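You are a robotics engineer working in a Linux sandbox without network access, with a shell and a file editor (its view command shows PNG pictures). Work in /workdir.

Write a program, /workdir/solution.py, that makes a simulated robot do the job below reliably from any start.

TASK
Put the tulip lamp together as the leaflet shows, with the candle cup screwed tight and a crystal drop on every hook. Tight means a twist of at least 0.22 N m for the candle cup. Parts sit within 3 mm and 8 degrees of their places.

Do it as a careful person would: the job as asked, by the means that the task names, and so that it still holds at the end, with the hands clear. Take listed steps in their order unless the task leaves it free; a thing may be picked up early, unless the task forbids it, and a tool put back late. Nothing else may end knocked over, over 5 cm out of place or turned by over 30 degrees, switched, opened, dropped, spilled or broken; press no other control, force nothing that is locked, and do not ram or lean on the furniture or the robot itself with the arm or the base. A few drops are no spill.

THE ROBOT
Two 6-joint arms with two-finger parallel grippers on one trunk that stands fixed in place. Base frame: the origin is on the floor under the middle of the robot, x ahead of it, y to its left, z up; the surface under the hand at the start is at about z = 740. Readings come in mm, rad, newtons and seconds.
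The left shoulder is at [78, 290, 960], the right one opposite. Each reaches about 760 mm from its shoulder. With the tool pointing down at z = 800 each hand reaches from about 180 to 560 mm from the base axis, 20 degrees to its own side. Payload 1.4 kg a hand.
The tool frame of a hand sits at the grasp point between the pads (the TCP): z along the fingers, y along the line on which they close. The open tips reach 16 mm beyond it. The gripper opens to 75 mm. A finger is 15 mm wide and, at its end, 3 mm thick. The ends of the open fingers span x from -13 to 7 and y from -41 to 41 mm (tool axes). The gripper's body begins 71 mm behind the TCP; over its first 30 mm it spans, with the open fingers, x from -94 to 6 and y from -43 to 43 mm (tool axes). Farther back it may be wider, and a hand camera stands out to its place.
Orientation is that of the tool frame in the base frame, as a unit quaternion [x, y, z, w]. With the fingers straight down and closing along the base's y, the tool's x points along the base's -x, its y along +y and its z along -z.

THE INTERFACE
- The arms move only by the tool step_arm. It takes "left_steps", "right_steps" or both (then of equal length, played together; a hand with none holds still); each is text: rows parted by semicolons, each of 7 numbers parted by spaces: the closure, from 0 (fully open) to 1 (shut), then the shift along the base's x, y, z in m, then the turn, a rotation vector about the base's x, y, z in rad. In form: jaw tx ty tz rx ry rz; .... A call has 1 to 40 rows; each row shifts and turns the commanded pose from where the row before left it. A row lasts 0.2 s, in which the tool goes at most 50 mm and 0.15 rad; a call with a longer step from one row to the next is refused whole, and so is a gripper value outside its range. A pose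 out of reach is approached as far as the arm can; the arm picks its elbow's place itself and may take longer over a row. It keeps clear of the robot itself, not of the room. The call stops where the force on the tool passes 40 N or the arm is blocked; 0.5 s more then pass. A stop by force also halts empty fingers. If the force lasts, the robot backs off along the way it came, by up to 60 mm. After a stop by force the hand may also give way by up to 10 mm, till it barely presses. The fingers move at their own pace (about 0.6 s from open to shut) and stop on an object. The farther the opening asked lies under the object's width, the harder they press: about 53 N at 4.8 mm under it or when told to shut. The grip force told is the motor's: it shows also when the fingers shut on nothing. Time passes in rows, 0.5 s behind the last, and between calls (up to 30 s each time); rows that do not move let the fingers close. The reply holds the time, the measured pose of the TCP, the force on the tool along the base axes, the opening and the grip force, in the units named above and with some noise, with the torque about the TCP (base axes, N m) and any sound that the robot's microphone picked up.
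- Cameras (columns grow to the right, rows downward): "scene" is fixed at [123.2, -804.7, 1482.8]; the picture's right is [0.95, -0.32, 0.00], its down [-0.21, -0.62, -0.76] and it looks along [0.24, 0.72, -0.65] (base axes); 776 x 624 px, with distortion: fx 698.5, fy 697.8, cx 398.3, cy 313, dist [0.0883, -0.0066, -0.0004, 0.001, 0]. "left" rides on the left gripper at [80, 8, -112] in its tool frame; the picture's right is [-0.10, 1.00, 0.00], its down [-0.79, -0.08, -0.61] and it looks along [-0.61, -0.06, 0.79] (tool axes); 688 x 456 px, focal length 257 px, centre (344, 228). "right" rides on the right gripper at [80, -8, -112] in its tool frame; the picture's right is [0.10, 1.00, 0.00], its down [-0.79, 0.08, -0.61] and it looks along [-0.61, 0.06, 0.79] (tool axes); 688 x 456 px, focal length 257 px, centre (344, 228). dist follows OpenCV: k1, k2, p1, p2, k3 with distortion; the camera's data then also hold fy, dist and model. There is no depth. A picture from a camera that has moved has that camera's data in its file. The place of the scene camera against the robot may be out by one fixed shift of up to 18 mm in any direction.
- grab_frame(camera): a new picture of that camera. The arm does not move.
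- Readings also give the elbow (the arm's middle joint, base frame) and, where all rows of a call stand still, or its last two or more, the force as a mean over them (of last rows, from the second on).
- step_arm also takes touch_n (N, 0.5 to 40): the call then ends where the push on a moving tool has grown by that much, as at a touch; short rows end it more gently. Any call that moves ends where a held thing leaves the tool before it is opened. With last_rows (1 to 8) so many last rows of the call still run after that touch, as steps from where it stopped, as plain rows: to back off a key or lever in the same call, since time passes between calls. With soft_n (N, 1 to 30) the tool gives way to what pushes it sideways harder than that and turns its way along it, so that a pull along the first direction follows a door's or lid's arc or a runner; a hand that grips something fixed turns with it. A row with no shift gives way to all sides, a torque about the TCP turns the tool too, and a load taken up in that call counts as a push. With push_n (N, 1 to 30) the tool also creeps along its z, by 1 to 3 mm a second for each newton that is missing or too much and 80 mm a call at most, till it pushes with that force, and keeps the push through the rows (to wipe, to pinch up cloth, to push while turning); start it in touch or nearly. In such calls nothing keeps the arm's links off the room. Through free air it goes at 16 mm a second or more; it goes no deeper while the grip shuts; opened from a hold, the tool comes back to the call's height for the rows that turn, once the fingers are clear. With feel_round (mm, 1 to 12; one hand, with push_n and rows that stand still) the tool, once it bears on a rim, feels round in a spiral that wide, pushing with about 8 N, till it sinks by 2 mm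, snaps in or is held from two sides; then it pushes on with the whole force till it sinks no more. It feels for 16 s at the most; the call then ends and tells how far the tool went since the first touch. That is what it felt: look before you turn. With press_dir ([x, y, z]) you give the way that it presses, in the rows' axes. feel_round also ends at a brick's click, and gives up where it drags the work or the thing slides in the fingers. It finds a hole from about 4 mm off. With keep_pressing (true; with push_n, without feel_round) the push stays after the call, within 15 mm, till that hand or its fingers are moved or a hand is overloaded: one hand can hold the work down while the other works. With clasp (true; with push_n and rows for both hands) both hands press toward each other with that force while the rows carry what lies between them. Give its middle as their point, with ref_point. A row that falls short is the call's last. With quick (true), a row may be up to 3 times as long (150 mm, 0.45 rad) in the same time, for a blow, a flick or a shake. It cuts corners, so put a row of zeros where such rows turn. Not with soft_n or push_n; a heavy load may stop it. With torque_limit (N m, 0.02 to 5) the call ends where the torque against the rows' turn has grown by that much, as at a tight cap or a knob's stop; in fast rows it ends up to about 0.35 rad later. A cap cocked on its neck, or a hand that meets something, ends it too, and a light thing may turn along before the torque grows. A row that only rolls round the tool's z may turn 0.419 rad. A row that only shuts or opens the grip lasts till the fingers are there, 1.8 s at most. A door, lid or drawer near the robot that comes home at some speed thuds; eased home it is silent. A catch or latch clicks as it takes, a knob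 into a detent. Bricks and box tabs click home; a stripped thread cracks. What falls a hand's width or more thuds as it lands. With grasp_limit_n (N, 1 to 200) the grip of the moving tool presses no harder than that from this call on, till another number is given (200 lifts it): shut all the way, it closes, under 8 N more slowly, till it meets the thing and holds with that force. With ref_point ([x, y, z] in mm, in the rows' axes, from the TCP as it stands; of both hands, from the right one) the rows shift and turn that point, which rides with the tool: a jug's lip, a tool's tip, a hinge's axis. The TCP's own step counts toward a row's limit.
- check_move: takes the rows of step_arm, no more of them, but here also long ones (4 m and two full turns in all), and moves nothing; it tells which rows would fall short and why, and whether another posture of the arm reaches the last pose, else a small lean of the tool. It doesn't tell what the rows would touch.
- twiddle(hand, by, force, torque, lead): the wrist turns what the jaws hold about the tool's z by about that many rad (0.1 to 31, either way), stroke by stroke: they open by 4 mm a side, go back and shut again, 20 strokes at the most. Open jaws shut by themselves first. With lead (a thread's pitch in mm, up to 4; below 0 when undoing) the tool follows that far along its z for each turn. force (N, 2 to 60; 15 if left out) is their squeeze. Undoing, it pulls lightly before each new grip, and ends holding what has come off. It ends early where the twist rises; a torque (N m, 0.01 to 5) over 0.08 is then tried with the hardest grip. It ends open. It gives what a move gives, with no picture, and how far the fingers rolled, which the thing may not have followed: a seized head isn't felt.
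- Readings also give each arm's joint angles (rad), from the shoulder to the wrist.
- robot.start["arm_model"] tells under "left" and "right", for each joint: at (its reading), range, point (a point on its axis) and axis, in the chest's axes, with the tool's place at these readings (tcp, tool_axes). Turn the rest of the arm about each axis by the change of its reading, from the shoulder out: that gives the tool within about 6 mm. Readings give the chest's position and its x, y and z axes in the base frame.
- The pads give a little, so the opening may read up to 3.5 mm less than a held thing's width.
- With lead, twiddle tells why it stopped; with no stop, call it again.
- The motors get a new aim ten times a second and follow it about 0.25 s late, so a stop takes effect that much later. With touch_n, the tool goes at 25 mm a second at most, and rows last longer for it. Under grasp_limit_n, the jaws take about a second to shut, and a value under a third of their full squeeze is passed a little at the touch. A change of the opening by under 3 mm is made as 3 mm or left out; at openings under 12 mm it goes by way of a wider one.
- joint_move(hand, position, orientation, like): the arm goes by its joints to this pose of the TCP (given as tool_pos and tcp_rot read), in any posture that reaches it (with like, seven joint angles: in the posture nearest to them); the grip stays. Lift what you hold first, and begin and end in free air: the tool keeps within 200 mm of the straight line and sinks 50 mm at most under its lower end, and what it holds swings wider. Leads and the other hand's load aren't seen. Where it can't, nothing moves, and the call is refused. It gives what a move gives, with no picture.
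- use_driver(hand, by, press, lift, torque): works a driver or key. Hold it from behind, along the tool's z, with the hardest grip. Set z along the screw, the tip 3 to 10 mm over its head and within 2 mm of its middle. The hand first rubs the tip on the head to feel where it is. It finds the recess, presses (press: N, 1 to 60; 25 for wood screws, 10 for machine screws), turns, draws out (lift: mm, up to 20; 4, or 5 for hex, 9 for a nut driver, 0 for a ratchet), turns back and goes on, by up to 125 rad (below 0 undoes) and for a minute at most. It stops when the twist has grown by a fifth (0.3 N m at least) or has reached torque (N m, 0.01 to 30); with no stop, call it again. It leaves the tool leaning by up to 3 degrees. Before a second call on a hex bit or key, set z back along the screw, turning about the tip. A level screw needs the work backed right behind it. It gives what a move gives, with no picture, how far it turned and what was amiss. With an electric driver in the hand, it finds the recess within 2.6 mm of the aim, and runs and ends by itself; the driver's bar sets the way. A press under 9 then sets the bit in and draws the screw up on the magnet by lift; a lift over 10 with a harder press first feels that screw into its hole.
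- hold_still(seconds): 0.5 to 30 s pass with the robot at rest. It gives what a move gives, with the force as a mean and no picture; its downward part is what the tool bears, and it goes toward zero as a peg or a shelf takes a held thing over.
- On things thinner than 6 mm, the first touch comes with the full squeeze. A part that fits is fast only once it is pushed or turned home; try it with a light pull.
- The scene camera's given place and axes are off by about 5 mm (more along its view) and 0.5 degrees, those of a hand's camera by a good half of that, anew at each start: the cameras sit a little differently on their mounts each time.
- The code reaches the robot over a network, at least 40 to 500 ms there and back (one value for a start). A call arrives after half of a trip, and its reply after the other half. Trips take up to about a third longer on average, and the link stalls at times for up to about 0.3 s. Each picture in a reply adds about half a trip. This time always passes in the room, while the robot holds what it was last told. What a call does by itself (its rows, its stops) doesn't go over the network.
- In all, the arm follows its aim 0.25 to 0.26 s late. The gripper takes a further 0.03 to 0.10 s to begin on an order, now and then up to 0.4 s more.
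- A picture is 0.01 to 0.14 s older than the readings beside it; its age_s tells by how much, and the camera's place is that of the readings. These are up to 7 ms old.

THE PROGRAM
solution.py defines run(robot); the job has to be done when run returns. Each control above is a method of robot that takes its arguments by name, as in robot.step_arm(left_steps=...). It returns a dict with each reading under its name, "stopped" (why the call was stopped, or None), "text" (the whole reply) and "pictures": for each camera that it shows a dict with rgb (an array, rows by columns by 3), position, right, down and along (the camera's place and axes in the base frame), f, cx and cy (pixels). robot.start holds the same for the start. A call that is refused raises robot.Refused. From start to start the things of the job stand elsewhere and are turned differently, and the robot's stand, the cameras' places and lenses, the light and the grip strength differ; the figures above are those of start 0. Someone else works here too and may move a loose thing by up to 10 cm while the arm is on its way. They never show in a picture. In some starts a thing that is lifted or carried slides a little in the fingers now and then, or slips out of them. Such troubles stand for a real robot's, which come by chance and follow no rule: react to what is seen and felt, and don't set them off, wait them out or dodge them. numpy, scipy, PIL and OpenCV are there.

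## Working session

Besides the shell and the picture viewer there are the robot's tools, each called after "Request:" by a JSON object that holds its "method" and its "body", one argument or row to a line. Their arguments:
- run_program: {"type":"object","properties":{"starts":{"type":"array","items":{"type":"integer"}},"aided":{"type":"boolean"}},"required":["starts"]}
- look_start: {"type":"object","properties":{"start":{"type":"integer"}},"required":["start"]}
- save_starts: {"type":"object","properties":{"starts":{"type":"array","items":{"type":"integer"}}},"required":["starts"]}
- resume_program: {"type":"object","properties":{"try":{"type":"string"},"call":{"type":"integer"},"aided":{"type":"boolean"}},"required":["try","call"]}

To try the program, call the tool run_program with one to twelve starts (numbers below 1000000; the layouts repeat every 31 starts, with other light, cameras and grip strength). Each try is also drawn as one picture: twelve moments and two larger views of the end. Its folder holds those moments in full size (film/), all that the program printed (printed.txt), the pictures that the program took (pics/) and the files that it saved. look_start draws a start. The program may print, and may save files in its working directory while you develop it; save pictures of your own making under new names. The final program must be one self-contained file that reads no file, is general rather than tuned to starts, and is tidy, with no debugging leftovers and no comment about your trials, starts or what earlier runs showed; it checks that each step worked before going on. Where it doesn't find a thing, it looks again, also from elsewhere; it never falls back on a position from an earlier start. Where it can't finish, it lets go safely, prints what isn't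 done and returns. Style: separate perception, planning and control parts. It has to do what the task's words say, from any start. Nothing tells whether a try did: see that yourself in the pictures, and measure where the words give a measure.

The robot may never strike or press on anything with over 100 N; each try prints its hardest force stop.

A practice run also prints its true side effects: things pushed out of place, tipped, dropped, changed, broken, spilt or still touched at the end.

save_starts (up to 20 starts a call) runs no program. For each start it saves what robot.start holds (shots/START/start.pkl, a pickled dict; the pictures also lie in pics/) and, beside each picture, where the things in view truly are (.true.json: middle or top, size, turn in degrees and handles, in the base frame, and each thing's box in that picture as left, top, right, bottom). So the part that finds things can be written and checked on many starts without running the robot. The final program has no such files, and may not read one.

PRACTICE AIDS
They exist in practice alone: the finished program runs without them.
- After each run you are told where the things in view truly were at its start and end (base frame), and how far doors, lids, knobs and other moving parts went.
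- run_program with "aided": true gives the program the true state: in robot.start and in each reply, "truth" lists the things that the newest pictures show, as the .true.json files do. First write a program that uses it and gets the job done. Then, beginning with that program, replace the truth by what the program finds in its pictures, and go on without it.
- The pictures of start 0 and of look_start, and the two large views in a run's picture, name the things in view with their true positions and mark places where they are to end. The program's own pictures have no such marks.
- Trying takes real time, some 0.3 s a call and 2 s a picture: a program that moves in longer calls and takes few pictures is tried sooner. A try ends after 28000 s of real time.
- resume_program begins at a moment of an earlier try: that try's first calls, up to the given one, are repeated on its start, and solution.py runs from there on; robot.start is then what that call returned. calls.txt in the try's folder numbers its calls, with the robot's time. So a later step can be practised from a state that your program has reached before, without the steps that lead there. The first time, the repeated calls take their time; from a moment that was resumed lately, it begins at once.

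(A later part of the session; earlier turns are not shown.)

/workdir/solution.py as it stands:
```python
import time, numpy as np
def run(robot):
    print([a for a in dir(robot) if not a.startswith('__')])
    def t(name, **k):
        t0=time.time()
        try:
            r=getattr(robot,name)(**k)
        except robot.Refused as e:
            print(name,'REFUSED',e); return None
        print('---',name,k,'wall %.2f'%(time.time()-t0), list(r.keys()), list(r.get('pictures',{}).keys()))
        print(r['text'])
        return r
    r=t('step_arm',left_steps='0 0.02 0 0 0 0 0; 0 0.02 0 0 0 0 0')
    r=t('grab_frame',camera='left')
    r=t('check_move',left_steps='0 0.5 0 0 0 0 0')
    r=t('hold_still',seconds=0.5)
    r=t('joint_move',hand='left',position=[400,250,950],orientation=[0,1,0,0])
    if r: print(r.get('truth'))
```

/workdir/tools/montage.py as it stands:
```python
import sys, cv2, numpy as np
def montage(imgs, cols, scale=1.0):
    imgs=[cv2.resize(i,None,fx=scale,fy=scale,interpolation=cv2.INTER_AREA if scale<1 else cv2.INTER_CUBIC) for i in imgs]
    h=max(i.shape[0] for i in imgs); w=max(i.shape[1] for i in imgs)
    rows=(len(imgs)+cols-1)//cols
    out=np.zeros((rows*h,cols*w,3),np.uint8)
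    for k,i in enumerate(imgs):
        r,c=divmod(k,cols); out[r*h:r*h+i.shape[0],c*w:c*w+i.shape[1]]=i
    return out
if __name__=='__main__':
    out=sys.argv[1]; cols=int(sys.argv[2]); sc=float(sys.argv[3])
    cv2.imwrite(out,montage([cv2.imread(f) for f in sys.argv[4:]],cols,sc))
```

Request:
{"method": "run_program", "body": {
  "starts": [0],
  "aided": true
}}

```text
start 0: the program ran to its end; ended at 5 s after 5 calls; force stops 0; side effects: none; picture: runs/003_start0/film.png
truly, at the start (base frame, mm): lamp foot middle [500.0, 42.0, 816.0], turned -99.0 degrees; lamp stem middle [265.0, 216.0, 790.0], turned 54.0 degrees; drip dish middle [273.0, 32.0, 747.0], turned 25.0 degrees; crystal drop middle [390.0, -151.0, 782.0], turned -19.0 degrees; crystal drop middle [368.0, -218.0, 782.0], turned -19.0 degrees; crystal drop middle [345.0, -284.0, 782.0], turned -19.0 degrees; crystal drop middle [457.0, -174.0, 782.0], turned -19.0 degrees; crystal drop middle [434.0, -240.0, 782.0], turned -19.0 degrees; crystal drop middle [412.0, -306.0, 782.0], turned -19.0 degrees; stub candle middle [252.0, 338.0, 780.0], turned 146.0 degrees; tulip shade middle [543.0, 195.0, 801.0], turned -86.0 degrees; candle cup middle [420.0, 181.0, 760.0], turned -102.0 degrees; prism rack middle [401.0, -229.0, 754.0], turned -109.0 degrees; candle block middle [360.0, 340.0, 752.0], turned -90.0 degrees; leaflet middle [639.0, -342.0, 873.0], turned -91.0 degrees
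truly, at the end (base frame, mm): lamp foot middle [500.0, 42.0, 816.0], turned -99.0 degrees; lamp stem middle [265.0, 216.0, 790.0], turned 54.0 degrees; drip dish middle [273.0, 32.0, 747.0], turned 25.0 degrees; crystal drop middle [390.0, -151.0, 782.0], turned -19.0 degrees; crystal drop middle [368.0, -218.0, 782.0], turned -19.0 degrees; crystal drop middle [345.0, -284.0, 782.0], turned -19.0 degrees; crystal drop middle [457.0, -174.0, 782.0], turned -19.0 degrees; crystal drop middle [434.0, -240.0, 782.0], turned -19.0 degrees; crystal drop middle [412.0, -306.0, 782.0], turned -19.0 degrees; stub candle middle [252.0, 338.0, 780.0], turned 146.0 degrees; tulip shade middle [543.0, 195.0, 801.0], turned -86.0 degrees; candle cup middle [420.0, 181.0, 760.0], turned -102.0 degrees; candle block middle [360.0, 340.0, 752.0], turned -90.0 degrees; prism rack middle [401.0, -229.0, 754.0], turned -109.0 degrees; leaflet middle [639.0, -342.0, 873.0], turned -91.0 degrees
right_tcp_rot: [-0.005, 1.0, 0.006, -0.001]
right_wrist_force: [-0.1, 0.5, -0.2]
right_moment: [-0.04, 0.0, -0.03]
right_opening: 75.0
right_gripper_force: 0.1
right_joint angles: [0.511, 0.211, 0.0, 1.66, 1.265, 1.559, 0.501]
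right_elbow: [126.0, -263.0, 1218.0]
chest position: [-0.0, 0.1, 959.9]
chest axes: [[1.0, 0.0, 0.0], [0.0, 1.0, -0.0001], [0.0, 0.0001, 1.0]]
[{'name': 'lamp foot', 'centre': [500.0, 42.0, 816.0], 'size': [116.0, 116.0, 152.0], 'yaw': -99.0, 'tilt': 0, 'foot_top_z': [740.0, 892.0]}, {'name': 'lamp stem', 'centre': [265.0, 216.0, 790.0], 'size': [40.0, 40.0, 100.0], 'yaw': 54.0, 'tilt': 0, 'foot_top_z': [740.0, 840.0]}, {'name': 'drip dish', 'centre': [273.0, 32.0, 747.0], 'size': [142.0, 125.0, 14.0], 'yaw': 25.0, 'tilt': 0, 'foot_top_z': [740.0, 754.0]}, {'name': 'crystal drop', 'centre': [390.0, -151.0, 782.0], 'size': [16.0, 16.0, 74.0], 'yaw': -19.0, 'tilt': 0, 'foot_top_z': [745.0, 819.0]}, {'name': 'crystal drop', 'centre': [368.0, -218.0, 782.0], 'size': [16.0, 16.0, 74.0], 'yaw': -19.0, 'tilt': 0, 'foot_top_z': [745.0, 819.0]}, {'name': 'crystal drop', 'centre': [345.0, -284.0, 782.0], 'size': [16.0, 16.0, 74.0], 'yaw': -19.0, 'tilt': 0, 'foot_top_z': [745.0, 819.0]}, {'name': 'crystal drop', 'centre': [457.0, -174.0, 782.0], 'size': [16.0, 16.0, 74.0], 'yaw': -19.0, 'tilt': 0, 'foot_top_z': [745.0, 819.0]}, {'name': 'crystal drop', 'centre': [434.0, -240.0, 782.0], 'size': [16.0, 16.0, 74.0], 'yaw': -19.0, 'tilt': 0, 'foot_top_z': [745.0, 819.0]}, {'name': 'crystal drop', 'centre': [412.0, -306.0, 782.0], 'size': [16.0, 16.0, 74.0], 'yaw': -19.0, 'tilt': 0, 'foot_top_z': [745.0, 819.0]}, {'name': 'stub candle', 'centre': [252.0, 338.0, 780.0], 'size': [20.0, 20.0, 80.0], 'yaw': 146.0, 'tilt': 0, 'foot_top_z': [740.0, 820.0]}, {'name': 'tulip shade', 'centre': [543.0, 195.0, 801.0], 'size': [88.0, 84.0, 122.0], 'yaw': -86.0, 'tilt': 0, 'foot_top_z': [740.0, 862.0]}, {'name': 'candle cup', 'centre': [420.0, 181.0, 760.0], 'size': [55.0, 55.0, 41.0], 'yaw': -102.0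, 'tilt': 0, 'foot_top_z': [740.0, 781.0]}, {'name': 'candle block', 'centre': [360.0, 340.0, 752.0], 'size': [60.0, 60.0, 25.0], 'yaw': -90.0, 'tilt': 0, 'foot_top_z': [740.0, 765.0]}, {'name': 'prism rack', 'centre': [401.0, -229.0, 754.0], 'size': [210.0, 130.0, 28.0], 'yaw': -109.0, 'tilt': 0, 'foot_top_z': [740.0, 768.0]}, {'name': 'leaflet', 'centre': [639.0, -342.0, 873.0], 'size': [420.0, 193.0, 265.0], 'yaw': -91.0, 'tilt': 0, 'foot_top_z': [740.0, 1005.0]}]
```

```bash
cd /workdir; ls -R runs/003_start0; cat runs/003_start0/calls.txt; grep -v -E '^(right_|chest)' runs/003_start0/printed.txt | cut -c1-420
```

```text
runs/003_start0:
calls.txt
film
film.png
pics
printed.txt
solution.py

runs/003_start0/film:
00_0s.png
01_0s.png
02_0s.png
03_0s.png
04_0s.png
05_0s.png
06_5s.png
07_5s.png
08_5s.png
09_5s.png
10_5s.png
11_5s.png

runs/003_start0/pics:
000_left.json
000_left.png
000_right.json
000_right.png
000_scene.json
000_scene.png
002_left.json
002_left.png
1 1.1 s step_arm
2 1.4 s grab_frame
3 1.9 s check_move
4 3.2 s hold_still
5 4.5 s joint_move
['Refused', '_answer', '_n', 'start']
--- step_arm {'left_steps': '0 0.02 0 0 0 0 0; 0 0.02 0 0 0 0 0'} wall 0.91 ['stopped', 'text', 'clock', 'left_tool_pos', 'left_tcp_rot', 'left_wrist_force', 'left_moment', 'left_opening', 'left_gripper_force', 'left_joint angles', 'left_elbow', 'right_tool_pos', 'right_tcp_rot', 'right_wrist_force', 'right_moment', 'right_opening', 'right_gripper_force', 'right_joint angles', 'right_elbow', "left joints allow a turn
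clock: 1.1
left_tool_pos: [338.8, 145.4, 962.1]
left_tcp_rot: [-0.001, 1.0, -0.001, 0.012]
left_wrist_force: [-2.1, 0.6, -1.5]
left_moment: [-0.04, -0.04, 0.03]
left_opening: 75.0
left_gripper_force: 0.1
left_joint angles: [0.45, 0.311, 0.0, 1.532, 1.278, 1.58, 0.452]
left_elbow: [151.0, 255.9, 1210.9]
left joints allow a turn about the tool's z of: [2.618, -1.571]
--- grab_frame {'camera': 'left'} wall 0.68 ['stopped', 'text', 'taken', 'truth', 'pictures'] ['left']
taken
--- check_move {'left_steps': '0 0.5 0 0 0 0 0'} wall 0.39 ['stopped', 'text', 'left hand would fall short', 'truth', 'pictures'] []
left hand would fall short: row 1 (row 1: joint 4 at its end (1 is at the shoulder); short by 401.0 mm and 0.0 rad; no clear posture reaches the last pose from here)
--- hold_still {'seconds': 0.5} wall 0.94 ['stopped', 'text', 'clock', 'left_tool_pos', 'left_tcp_rot', 'left_wrist_force', 'left_mean force', 'left_moment', 'left_opening', 'left_gripper_force', 'left_joint angles', 'left_elbow', 'right_tool_pos', 'right_tcp_rot', 'right_wrist_force', 'right_mean force', 'right_moment', 'right_opening', 'right_gripper_force', 'right_joint angles', 'right_elbow', 'chest position', 'c
clock: 3.2
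left_tool_pos: [337.8, 146.9, 962.9]
left_tcp_rot: [0.003, 1.0, 0.002, 0.007]
left_wrist_force: [-2.8, 0.8, -1.2]
left_mean force: [-2.91, 0.76, -1.3]
left_moment: [0.03, -0.04, 0.0]
left_opening: 75.0
left_gripper_force: 0.0
left_joint angles: [0.449, 0.314, 0.0, 1.527, 1.29, 1.58, 0.443]
left_elbow: [151.0, 255.9, 1210.9]
--- joint_move {'hand': 'left', 'position': [400, 250, 950], 'orientation': [0, 1, 0, 0]} wall 0.79 ['stopped', 'text', 'clock', 'left_tool_pos', 'left_tcp_rot', 'left_wrist_force', 'left_moment', 'left_opening', 'left_gripper_force', 'left_joint angles', 'left_elbow', 'right_tool_pos', 'right_tcp_rot', 'right_wrist_force', 'right_moment', 'right_opening', 'right_gripper_force', 'right_joint angles', 'right_elbow', '
clock: 4.5
left_tool_pos: [395.9, 250.8, 950.1]
left_tcp_rot: [-0.027, 1.0, 0.002, 0.002]
left_wrist_force: [-3.2, 1.5, -1.7]
left_moment: [-0.14, 0.03, 0.08]
left_opening: 75.0
left_gripper_force: 0.0
left_joint angles: [0.126, 0.429, 0.0, 1.419, 1.29, 1.578, 0.178]
left_elbow: [189.1, 284.0, 1200.1]
[{'name': 'lamp foot', 'centre': [500.0, 42.0, 816.0], 'size': [116.0, 116.0, 152.0], 'yaw': -99.0, 'tilt': 0, 'foot_top_z': [740.0, 892.0]}, {'name': 'lamp stem', 'centre': [265.0, 216.0, 790.0], 'size': [40.0, 40.0, 100.0], 'yaw': 54.0, 'tilt': 0, 'foot_top_z': [740.0, 840.0]}, {'name': 'drip dish', 'centre': [273.0, 32.0, 747.0], 'size': [142.0, 125.0, 14.0], 'yaw': 25.0, 'tilt': 0, 'foot_top_z': [740.0, 754.0]}, 
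```

```bash
cd /workdir; python3 - <<'EOF'
import json,glob,pickle,numpy as np
np.set_printoptions(precision=1,suppress=True)
from scipy.spatial.transform import Rotation as R
for s in range(31):
    T={}
    for c in ('scene','left','right'):
        for t in json.load(open(f'/workdir/shots/{s}/pics/000_{c}.true.json'))['things']:
            T[t['name']]=t
    d=pickle.load(open(f'shots/{s}/start.pkl','rb'))
    P=d['pictures']
    o=''
    for h in ('left','right'):
        Rm=R.from_quat(d[h+'_tcp_rot']).as_matrix()
        o+=f" {h[0]}:{np.array(d[h+'_tool_pos']).round().astype(int)} z{np.round(Rm[:,2],1)} f{P[h]['f']:.0f} {P[h]['rgb'].shape[:2]} {'D' if 'dist' in P[h] else ''} cam{Rm.T@(P[h]['position']-d[h+'_tool_pos'])}"
    print(s,T['lamp foot']['foot_top_z'],d['chest position'][2],'S',P['scene']['position'].round().astype(int),round(P['scene']['f']),P['scene']['rgb'].shape[:2],P['scene'].get('model'),o)
    sz={n:t['size'] for n,t in T.items() if n!='leaflet'}
    if s==0: sz0=sz
    for n in sz:
        if sz[n]!=sz0[n]: print('   ',n,sz[n])
EOF
```

```text
0 [740.0, 892.0] 959.9 S [ 123 -805 1483] 698 (624, 776) radial  l:[300 148 962] z[ 0.  0. -1.] f257 (456, 688)  cam[  80.     8.2 -111.3] r:[ 302 -138  963] z[-0.  0. -1.] f257 (456, 688)  cam[  80.1   -8.7 -113.1]
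1 [740.0, 892.0] 960.0 S [-627 -958 1828] 840 (624, 776) radial  l:[313 110 963] z[-0. -0. -1.] f257 (456, 688)  cam[  80.2    7.4 -110.8] r:[ 345 -189  962] z[-0.  0. -1.] f257 (456, 688)  cam[  79.7   -6.7 -113.4]
2 [740.0, 892.0] 959.9 S [  65 -750 1508] 840 (624, 776) radial  l:[299 398 982] z[-0.  0. -1.] f257 (456, 688)  cam[  80.     7.9 -111. ] r:[ 338 -297  998] z[ 0.  0. -1.] f257 (456, 688)  cam[  81.1   -8.1 -113.3]
3 [740.0, 892.0] 959.9 S [ 414  816 1294] 701 (624, 776) radial  l:[322  92 965] z[ 0. -0. -1.] f257 (456, 688)  cam[  80.4    8.3 -110.9] r:[ 222 -497 1022] z[-0. -0. -1.] f257 (456, 688)  cam[  79.2   -8.  -112.8]
4 [740.0, 892.0] 960.0 S [   53 -1161  2041] 840 (624, 776) radial  l:[286 422 960] z[-0.  0. -1.] f257 (456, 688)  cam[  79.8    8.1 -111.1] r:[ 308 -246  992] z[-0.  0. -1.] f257 (456, 688)  cam[  81.    -8.2 -113.2]
5 [740.0, 892.0] 960.1 S [ 293 -179 1825] 638 (624, 776) radial  l:[311 126 963] z[ 0.  0. -1.] f257 (456, 688)  cam[  80.2    7.3 -111.1] r:[ 250 -479  960] z[-0. -0. -1.] f257 (456, 688)  cam[  80.8   -7.2 -113.1]
6 [740.0, 892.0] 959.7 S [ -109 -1351  2138] 840 (624, 776) radial  l:[273  10 964] z[ 0. -0. -1.] f257 (456, 688)  cam[  80.5    7.8 -111. ] r:[ 299 -257  962] z[ 0.  0. -1.] f257 (456, 688)  cam[  78.9   -7.6 -112.8]
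7 [740.0, 892.0] 960.0 S [  76    8 2123] 840 (624, 776) radial  l:[ 265   72 1006] z[ 0. -0. -1.] f257 (456, 688)  cam[  80.3    7.7 -111.1] r:[ 257 -474 1014] z[-0. -0. -1.] f257 (456, 688)  cam[  79.    -7.  -113.4]
8 [740.0, 892.0] 959.9 S [ 274 -247 1914] 702 (624, 776) radial  l:[307 378 960] z[-0.  0. -1.] f257 (456, 688)  cam[  80.3    7.5 -111.1] r:[ 302 -252  962] z[ 0.  0. -1.] f257 (456, 688)  cam[  79.6   -6.8 -113.1]
9 [740.0, 892.0] 960.0 S [ -80 -877 2306] 840 (624, 776) radial  l:[310 124 962] z[ 0.  0. -1.] f257 (456, 688)  cam[  80.3    7.6 -111.1] r:[ 308 -128  998] z[ 0.  0. -1.] f257 (456, 688)  cam[  79.8   -7.  -112.9]
10 [740.0, 892.0] 960.1 S [  60   97 1837] 590 (624, 776) radial  l:[ 271  450 1010] z[-0.  0. -1.] f257 (456, 688)  cam[  80.2    7.5 -110.9] r:[ 255 -476  998] z[-0. -0. -1.] f257 (456, 688)  cam[  80.8   -6.8 -113.6]
11 [740.0, 892.0] 959.8 S [ 216  228 1831] 562 (624, 776) radial  l:[264  63 964] z[-0. -0. -1.] f257 (456, 688)  cam[  80.4    7.9 -111.3] r:[ 338 -202  962] z[-0.  0. -1.] f257 (456, 688)  cam[  79.2   -7.7 -112.9]
12 [740.0, 892.0] 960.0 S [  18 -369 2120] 840 (624, 776) radial  l:[265  56 964] z[-0. -0. -1.] f257 (456, 688)  cam[  79.7    7.7 -111.3] r:[ 290 -167 1024] z[ 0. -0. -1.] f257 (456, 688)  cam[  81.1   -7.3 -113.5]
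13 [740.0, 892.0] 960.0 S [ 397  -94 1910] 628 (624, 776) radial  l:[270  32 995] z[-0. -0. -1.] f257 (456, 688)  cam[  80.2    8.  -110.9] r:[ 216 -512  988] z[-0. -0. -1.] f257 (456, 688)  cam[  79.4   -8.9 -113.5]
14 [740.0, 892.0] 960.0 S [ -362 -1181  1729] 840 (624, 776) radial  l:[345 191 963] z[ 0. -0. -1.] f257 (456, 688)  cam[  79.6    8.  -111. ] r:[ 312 -111  963] z[-0.  0. -1.] f257 (456, 688)  cam[  80.3   -9.  -113.4]
15 [740.0, 892.0] 960.2 S [ -11 -922 1727] 840 (624, 776) radial  l:[323  88 964] z[ 0.  0. -1.] f257 (456, 688)  cam[  80.     7.8 -110.9] r:[ 344 -195  962] z[ 0. -0. -1.] f257 (456, 688)  cam[  80.1   -7.  -113.1]
16 [740.0, 892.0] 960.1 S [-443  952 2060] 840 (624, 776) radial  l:[304 386 960] z[-0.  0. -1.] f257 (456, 688)  cam[  79.8    8.1 -111. ] r:[ 316 -314  962] z[ 0. -0. -1.] f257 (456, 688)  cam[  80.8   -8.3 -113.3]
17 [740.0, 892.0] 960.0 S [  57 -137 1825] 607 (624, 776) radial  l:[302 388 962] z[-0.  0. -1.] f257 (456, 688)  cam[  80.3    7.9 -111. ] r:[ 200 -521  960] z[-0. -0. -1.] f257 (456, 688)  cam[  78.7   -8.4 -113.8]
18 [740.0, 892.0] 960.0 S [ 210 -160 1841] 592 (624, 776) radial  l:[283 426 960] z[-0.  0. -1.] f257 (456, 688)  cam[  79.9    7.8 -111.3] r:[ 235 -496  961] z[-0. -0. -1.] f257 (456, 688)  cam[  79.7   -6.8 -113.2]
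19 [740.0, 892.0] 960.0 S [ 134   13 1811] 678 (624, 776) radial  l:[270  37 964] z[ 0. -0. -1.] f257 (456, 688)  cam[  79.8    7.9 -111. ] r:[ 223 -503  962] z[-0. -0. -1.] f257 (456, 688)  cam[  79.9   -8.4 -112.7]
20 [740.0, 892.0] 959.9 S [ 164 -349 2117] 828 (624, 776) radial  l:[319 104 962] z[ 0.  0. -1.] f257 (456, 688)  cam[  79.9    8.  -111. ] r:[ 350 -181  963] z[ 0.  0. -1.] f257 (456, 688)  cam[  79.5   -8.9 -113.5]
21 [740.0, 892.0] 960.0 S [ 213 -564 1673] 780 (624, 776) radial  l:[311 128 988] z[ 0.  0. -1.] f257 (456, 688)  cam[  80.3    7.8 -110.8] r:[ 348 -184  963] z[-0.  0. -1.] f257 (456, 688)  cam[  80.2   -7.4 -112.7]
22 [740.0, 892.0] 960.0 S [ 125  251 1890] 564 (624, 776) radial  l:[270  43 964] z[ 0. -0. -1.] f257 (456, 688)  cam[  80.2    8.  -111.2] r:[ 362 -289  962] z[ 0. -0. -1.] f257 (456, 688)  cam[  79.2   -7.8 -112.7]
23 [740.0, 892.0] 960.1 S [ -169 -1432  1868] 840 (624, 776) radial  l:[269 -21 965] z[-0. -0. -1.] f257 (456, 688)  cam[  80.2    7.9 -111. ] r:[ 277 -279 1014] z[ 0.  0. -1.] f257 (456, 688)  cam[  79.2   -7.1 -112.8]
24 [740.0, 892.0] 960.0 S [ 246 -766 1545] 764 (624, 776) radial  l:[349 184 963] z[ 0. -0. -1.] f257 (456, 688)  cam[  80.     7.7 -110.9] r:[ 304 -135  963] z[-0.  0. -1.] f257 (456, 688)  cam[  80.2   -6.7 -113.4]
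25 [740.0, 892.0] 959.8 S [  29 -124 2201] 766 (624, 776) radial  l:[265 461 959] z[-0. -0. -1.] f257 (456, 688)  cam[  80.1    7.9 -111.1] r:[ 263 -465 1020] z[-0. -0. -1.] f257 (456, 688)  cam[  78.6   -7.8 -112.8]
26 [740.0, 892.0] 959.8 S [  68  -70 1816] 565 (624, 776) radial  l:[271 452 959] z[-0. -0. -1.] f257 (456, 688)  cam[  79.7    7.4 -111.2] r:[ 256 -475  995] z[-0. -0. -1.] f257 (456, 688)  cam[  80.9   -7.8 -112.5]
27 [740.0, 892.0] 960.0 S [ 191 -270 1802] 566 (624, 776) radial  l:[ 285  175 1000] z[ 0.  0. -1.] f257 (456, 688)  cam[  79.6    7.9 -110.9] r:[320 -92 963] z[ 0.  0. -1.] f257 (456, 688)  cam[  80.8   -8.9 -113.1]
28 [740.0, 892.0] 959.9 S [  350 -1138  1723] 840 (624, 776) radial  l:[312 121 963] z[ 0.  0. -1.] f257 (456, 688)  cam[  79.9    7.9 -110.9] r:[ 248 -481  960] z[-0.  0. -1.] f257 (456, 688)  cam[  81.3   -7.5 -113. ]
29 [740.0, 892.0] 960.1 S [  50 -153 1864] 658 (624, 776) radial  l:[319 102 964] z[ 0.  0. -1.] f257 (456, 688)  cam[  80.     7.7 -111.2] r:[ 236 -487 1016] z[-0. -0. -1.] f257 (456, 688)  cam[  81.    -7.5 -112.9]
30 [740.0, 892.0] 960.1 S [  18 -300 2156] 840 (624, 776) radial  l:[273  17 964] z[ 0. -0. -1.] f257 (456, 688)  cam[  80.5    7.9 -110.9] r:[ 303 -252  962] z[ 0.  0. -1.] f257 (456, 688)  cam[  78.9   -7.9 -113.2]
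```

```bash
cd /workdir; mkdir -p src dev
cat > dev/kin.py <<'EOF'
import numpy as np
from scipy.spatial.transform import Rotation as Rot
JOINTS=[0,1,3,4,5,6]
def rotm(v):
    v=np.asarray(v,float); a=np.sqrt(v@v)
    if a<1e-12: return np.eye(3)
    x,y,z=v/a; K=np.array([[0,-z,y],[z,0,-x],[-y,x,0]])
    return np.eye(3)+np.sin(a)*K+(1-np.cos(a))*K@K
def rotv(R): return Rot.from_matrix(R).as_rotvec()
class Kin:
    def __init__(s,m,chest):
        s.at=np.array(m['at'])[JOINTS]; s.rng=np.array(m['range'])[JOINTS]
        s.pt=np.array(m['point'])[JOINTS]+chest; s.ax=np.array(m['axis'])[JOINTS]
        s.ax/=np.linalg.norm(s.ax,axis=1)[:,None]
        s.p0=np.array(m['tcp'])+chest
        s.R0=Rot.from_matrix(np.array(m['tool_axes']).T).as_matrix()
    def chain(s,q):
        R=np.eye(3); t=np.zeros(3); pts=[]; axs=[]
        for i in range(6):
            pts.append(R@s.pt[i]+t); axs.append(R@s.ax[i])
            Ri=rotm(s.ax[i]*(q[i]-s.at[i]))
            t=R@(s.pt[i]-Ri@s.pt[i])+t; R=R@Ri
        return R@s.p0+t,R@s.R0,np.array(pts),np.array(axs)
    def fk(s,q): return s.chain(q)[:2]
    def ik(s,p,R,q=None,margin=0.0,it=60):
        q=np.array(s.at if q is None else q,float)
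        for _ in range(it):
            pp,RR,pts,axs=s.chain(q)
            e=np.r_[(p-pp)/200,rotv(R@RR.T)]
            if e@e<1e-9: break
            J=np.r_[np.cross(axs,pp-pts).T/200,axs.T]
            d=np.linalg.solve(J.T@J+1e-3*np.eye(6),J.T@e)
            d*=min(1,0.5/np.abs(d).max())
            q=np.clip(q+d,s.rng[:,0]+margin,s.rng[:,1]-margin)
        return q,np.sqrt(e@e)*200
def tool_rot(az,tilt,roll=0):
    "az: heading of the lean; tilt from straight down; roll about tool z"
    D=np.diag([-1.,1,-1])
    return rotm([0,0,az])@rotm([0,-tilt,0])@D@rotm([0,0,roll])
EOF
python3 - <<'EOF'
import sys; sys.path.insert(0,'dev')
from kin import *
import pickle
np.set_printoptions(precision=3,suppress=True)
d=pickle.load(open('shots/0/start.pkl','rb'))
print(np.array(d['arm_model']['right']['tool_axes']), Rot.from_quat(d['right_tcp_rot']).as_matrix())
K={h:Kin(d['arm_model'][h],np.array([0,0,960.])) for h in ('left','right')}
for s in (1,3,13,25):
    e=pickle.load(open(f'shots/{s}/start.pkl','rb'))
    for h in K:
        p,R=K[h].fk(np.array(e['arm_model'][h]['at'])[JOINTS])
        print(s,h,p-e[h+'_tool_pos'],rotv(R@Rot.from_quat(e[h+'_tcp_rot']).as_matrix().T))
p,R=K['left'].fk([0.126, 0.429, 1.419, 1.29, 1.578, 0.178]); print(p,Rot.from_matrix(R).as_quat())
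# reach maps
k=K['left']
for z in (760,800,830,900,950,1000,1050,1100,1150):
    out=[]
    for tilt in (0,15,30,45,60,90):
        ok=[r for r in range(100,860,20) if k.ik(np.array([60+r,300,z]),tool_rot(0,np.radians(tilt)),margin=0.05)[1]<0.5]
        out.append(f"{tilt}:{min(ok) if ok else None}-{max(ok) if ok else None}")
    print(z,out)
EOF
```

```text
[[-1.    -0.01   0.002]
 [-0.01   1.     0.013]
 [-0.002  0.013 -1.   ]] [[-1.    -0.01  -0.002]
 [-0.01   1.     0.012]
 [ 0.002  0.012 -1.   ]]
1 left [-0.022 -0.021 -0.209] [0.001 0.    0.   ]
1 right [ 0.043 -0.136  0.029] [ 0.    -0.001 -0.001]
3 left [-0.082  0.159 -0.198] [ 0.     0.001 -0.001]
3 right [0.116 0.129 0.086] [-0.001 -0.    -0.   ]
13 left [ 0.074 -0.037 -0.057] [ 0.    -0.001 -0.001]
13 right [-0.155  0.039  0.042] [ 0.001 -0.     0.002]
25 left [ 0.166 -0.084  0.071] [-0.     0.001 -0.   ]
25 right [0.144 0.027 0.004] [ 0.001  0.001 -0.   ]
[395.967 250.824 950.151] [-0.026  1.     0.003  0.002]
760 ['0:100-480', '15:140-540', '30:200-600', '45:260-660', '60:340-720', '90:600-740']
800 ['0:100-480', '15:100-540', '30:180-600', '45:260-660', '60:320-720', '90:580-760']
830 ['0:100-460', '15:100-540', '30:100-600', '45:240-660', '60:300-720', '90:560-760']
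900 ['0:100-440', '15:100-520', '30:100-580', '45:120-640', '60:200-700', '90:500-760']
950 ['0:100-400', '15:100-480', '30:100-560', '45:100-620', '60:180-700', '90:360-760']
1000 ['0:120-320', '15:100-460', '30:100-540', '45:100-600', '60:140-680', '90:320-760']
1050 ['0:None-None', '15:160-380', '30:100-500', '45:100-580', '60:100-640', '90:240-740']
1100 ['0:None-None', '15:None-None', '30:160-440', '45:100-540', '60:100-620', '90:200-740']
1150 ['0:None-None', '15:None-None', '30:280-320', '45:140-480', '60:100-580', '90:140-720']
```

```bash
cd /workdir; cat > dev/p_closeup.py <<'EOF'
import pickle, time
def run(robot):
    S=robot.start
    K={h:Kin(S['arm_model'][h],np.array(S['chest position'])) for h in ('left','right')}
    T={t['name']:t for t in S['truth']}
    log=[]
    CAM={'left':np.array([80,8,-112.]),'right':np.array([80,-8,-112.])}
    def go(h,p,R):
        q,e=K[h].ik(np.array(p,float),R,margin=0.02)
        if e>1: print('unreach',h,p,e); return None
        try: r=robot.joint_move(hand=h,position=list(map(float,p)),orientation=Rot.from_matrix(R).as_quat().tolist())
        except robot.Refused as ex: print('ref',ex); return None
        r=robot.hold_still(seconds=0.5)
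        return r
    def snap(h,r,tag):
        if r is None: return
        g=robot.grab_frame(camera=h)
        r=dict(r); r.pop('text')
        log.append(dict(tag=tag,cam=h,read=r,pic=g['pictures'][h]))
    def view(h,name,az,tilt,d,tag,z=None,down=25):
        c=np.array(T[name]['centre'],float)
        if z: c[2]=z
        R=tool_rot(np.radians(az),np.radians(tilt))
        # target lies `down` degrees from tool z as seen by the camera
        a=np.radians(down); v=R@np.array([-np.sin(a),0,np.cos(a)])
        p=c-d*v-R@CAM[h]
        print(tag,p.round())
        snap(h,go(h,p,R),tag)
    for h in ('left','right'):
        r=robot.hold_still(seconds=0.5); snap(h,r,'start')
    go('right',[250,-420,1000],tool_rot(0,0.3))
    view('left','drip dish',-45,0,190,'dish0',down=8)
    view('left','drip dish',-45,20,190,'dish1',down=8)
    go('left',[330,200,980],tool_rot(-0.3,0.3))
    view('left','candle cup',-20,0,190,'cup0',down=10)
    view('left','candle cup',-60,25,190,'cup1',down=10)
    go('left',[330,200,980],tool_rot(-0.3,0.3))
    view('left','lamp stem',-20,20,190,'stem0',down=10)
    view('left','lamp stem',-20,0,190,'stem1',down=5)
    view('left','stub candle',10,20,180,'candle0',down=10)
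    go('left',[330,200,980],tool_rot(-0.3,0.3))
    view('left','tulip shade',-15,50,200,'shade0',down=15)
    view('left','tulip shade',-15,25,220,'shade1',down=5)
    go('left',[400,150,1000],tool_rot(-0.3,0.6))
    view('left','lamp foot',-30,40,240,'foot0',down=20)
    view('left','lamp foot',-30,55,230,'foot1',down=20,z=850)
    go('left',[300,400,1000],tool_rot(0,0.3))
    view('right','prism rack',0,30,220,'rack0',down=10,z=790)
    view('right','prism rack',-19,50,200,'rack1',down=15,z=790)
    view('right','prism rack',40,50,200,'rack2',down=15,z=790)
    view('right','prism rack',0,0,220,'rack3',down=10,z=790)
    pickle.dump(log,open('log.pkl','wb'))
EOF
cat dev/kin.py dev/p_closeup.py > solution.py
```

```text
(no output)
```

Request:
{"method": "run_program", "body": {
  "starts": [0],
  "aided": true
}}

```text
start 0: the program ran to its end; ended at 71 s after 61 calls; force stops 1, the hardest at 110 N; side effects: none; picture: runs/004_start0/film.png
truly, at the start (base frame, mm): lamp foot middle [500.0, 42.0, 816.0], turned -99.0 degrees; lamp stem middle [265.0, 216.0, 790.0], turned 54.0 degrees; drip dish middle [273.0, 32.0, 747.0], turned 25.0 degrees; crystal drop middle [390.0, -151.0, 782.0], turned -19.0 degrees; crystal drop middle [368.0, -218.0, 782.0], turned -19.0 degrees; crystal drop middle [345.0, -284.0, 782.0], turned -19.0 degrees; crystal drop middle [457.0, -174.0, 782.0], turned -19.0 degrees; crystal drop middle [434.0, -240.0, 782.0], turned -19.0 degrees; crystal drop middle [412.0, -306.0, 782.0], turned -19.0 degrees; stub candle middle [252.0, 338.0, 780.0], turned 146.0 degrees; tulip shade middle [543.0, 195.0, 801.0], turned -86.0 degrees; candle cup middle [420.0, 181.0, 760.0], turned -102.0 degrees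; prism rack middle [401.0, -229.0, 754.0], turned -109.0 degrees; candle block middle [360.0, 340.0, 752.0], turned -90.0 degrees; leaflet middle [639.0, -342.0, 873.0], turned -91.0 degrees
truly, at the end (base frame, mm): lamp foot middle [500.0, 42.0, 816.0], turned -99.0 degrees; drip dish middle [273.0, 32.0, 747.0], turned 25.0 degrees; crystal drop middle [390.0, -151.0, 782.0], turned -19.0 degrees; crystal drop middle [368.0, -218.0, 782.0], turned -19.0 degrees; crystal drop middle [345.0, -284.0, 782.0], turned -19.0 degrees; crystal drop middle [457.0, -174.0, 782.0], turned -19.0 degrees; crystal drop middle [434.0, -240.0, 782.0], turned -19.0 degrees; crystal drop middle [412.0, -306.0, 782.0], turned -19.0 degrees; tulip shade middle [544.0, 196.0, 801.0], turned -89.0 degrees; candle cup middle [450.0, 103.0, 760.0], turned -102.0 degrees; prism rack middle [401.0, -229.0, 754.0], turned -109.0 degrees; leaflet middle [639.0, -342.0, 873.0], turned -91.0 degrees
dish0 [305. -12. 823.]
dish1 [285.   9. 837.]
cup0 [461. 157. 835.]
cup1 [419. 168. 848.]
stem0 [280. 202. 877.]
stem1 [322. 187. 867.]
candle0 [277. 334. 858.]
shade0 [498. 199. 875.]
shade1 [550. 185. 924.]
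foot0 [431.  72. 902.]
foot1 [423.  77. 911.]
rack0 [ 385. -221.  902.]
rack1 [ 362. -207.  864.]
rack2 [ 362. -251.  864.]
rack3 [ 443. -221.  895.]
```

```bash
cd /workdir; ls runs/004_start0; python3 - <<'EOF'
import pickle,cv2,sys
sys.path.insert(0,'tools')
from montage import montage
L=pickle.load(open('runs/004_start0/log.pkl','rb'))
ims=[]
for l in L[2:]:
    im=l['pic']['rgb'][:,:,::-1].copy(); cv2.putText(im,l['tag'],(5,20),0,0.7,(0,255,255),2); ims.append(im[:300,100:590])
    print(l['tag'],l['read'][l['cam']+'_tool_pos'],l['read']['stopped'])
cv2.imwrite('view/m1.png',montage(ims,4,1))
EOF
```

```text
calls.txt
film
film.png
log.pkl
pics
printed.txt
solution.py
dish0 [300.3, -9.0, 824.8] None
dish1 [284.7, 9.6, 833.8] None
cup0 [457.4, 156.9, 851.3] None
cup1 [416.6, 167.5, 842.2] None
stem0 [280.2, 201.7, 876.8] None
stem1 [319.1, 187.5, 867.7] None
candle0 [277.0, 333.5, 858.6] None
shade0 [499.4, 198.1, 880.4] None
shade1 [548.9, 185.0, 927.7] None
foot0 [432.5, 73.9, 904.0] None
foot1 [424.4, 78.1, 905.5] None
rack0 [385.8, -219.1, 908.6] None
rack1 [361.6, -206.7, 861.1] None
rack2 [362.9, -252.4, 861.2] None
rack3 [441.2, -220.6, 897.9] None
```

View /workdir/view/m1.png

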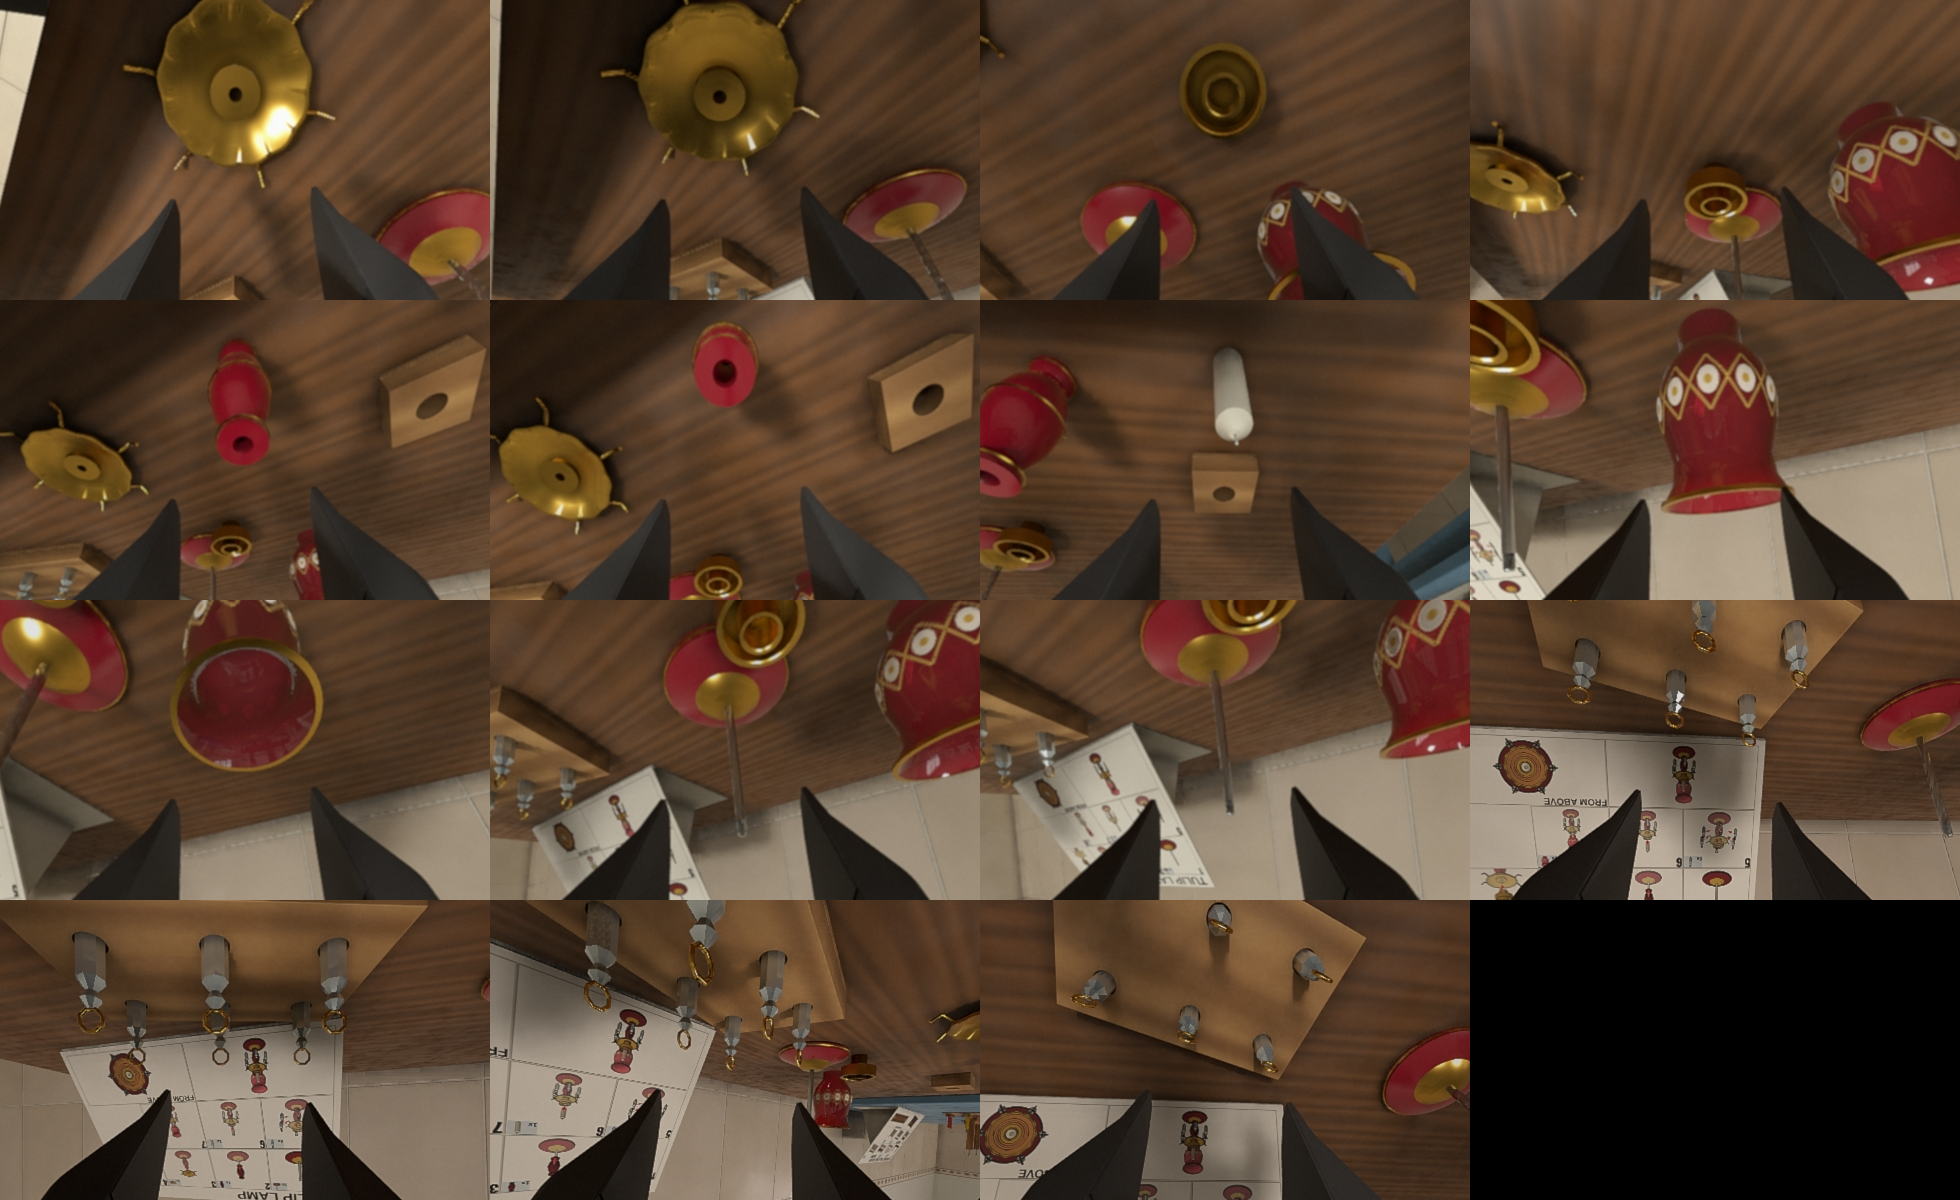

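```bash
cd /workdir; python3 - <<'EOF'
import pickle,cv2,sys,numpy as np
sys.path.insert(0,'tools')
from montage import montage
L={l['tag']:l for l in pickle.load(open('runs/004_start0/log.pkl','rb'))}
def crop(tag,cx,cy,r):
    im=L[tag]['pic']['rgb'][:,:,::-1]
    M=np.array([[-240/r,0,240+cx*240/r],[0,-240/r,240+cy*240/r]])
    o=cv2.warpAffine(im,M,(480,480),flags=cv2.INTER_CUBIC)
    return np.clip(o*1.4,0,255).astype(np.uint8)
ims=[crop('dish1',330,90,115),crop('stem0',180,160,70),crop('cup0',343,90,55),crop('cup1',350,195,50),crop('stem0',340,100,70),crop('candle0',352,100,60),crop('shade0',350,110,115),crop('foot1',340,110,120),crop('rack1',315,85,60),crop('rack2',260,60,70),crop('rack3',400,60,70),crop('shade0',140,50,70)]
cv2.imwrite('view/m1.png',montage(ims,4,1))
EOF
```

```text
(no output)
```

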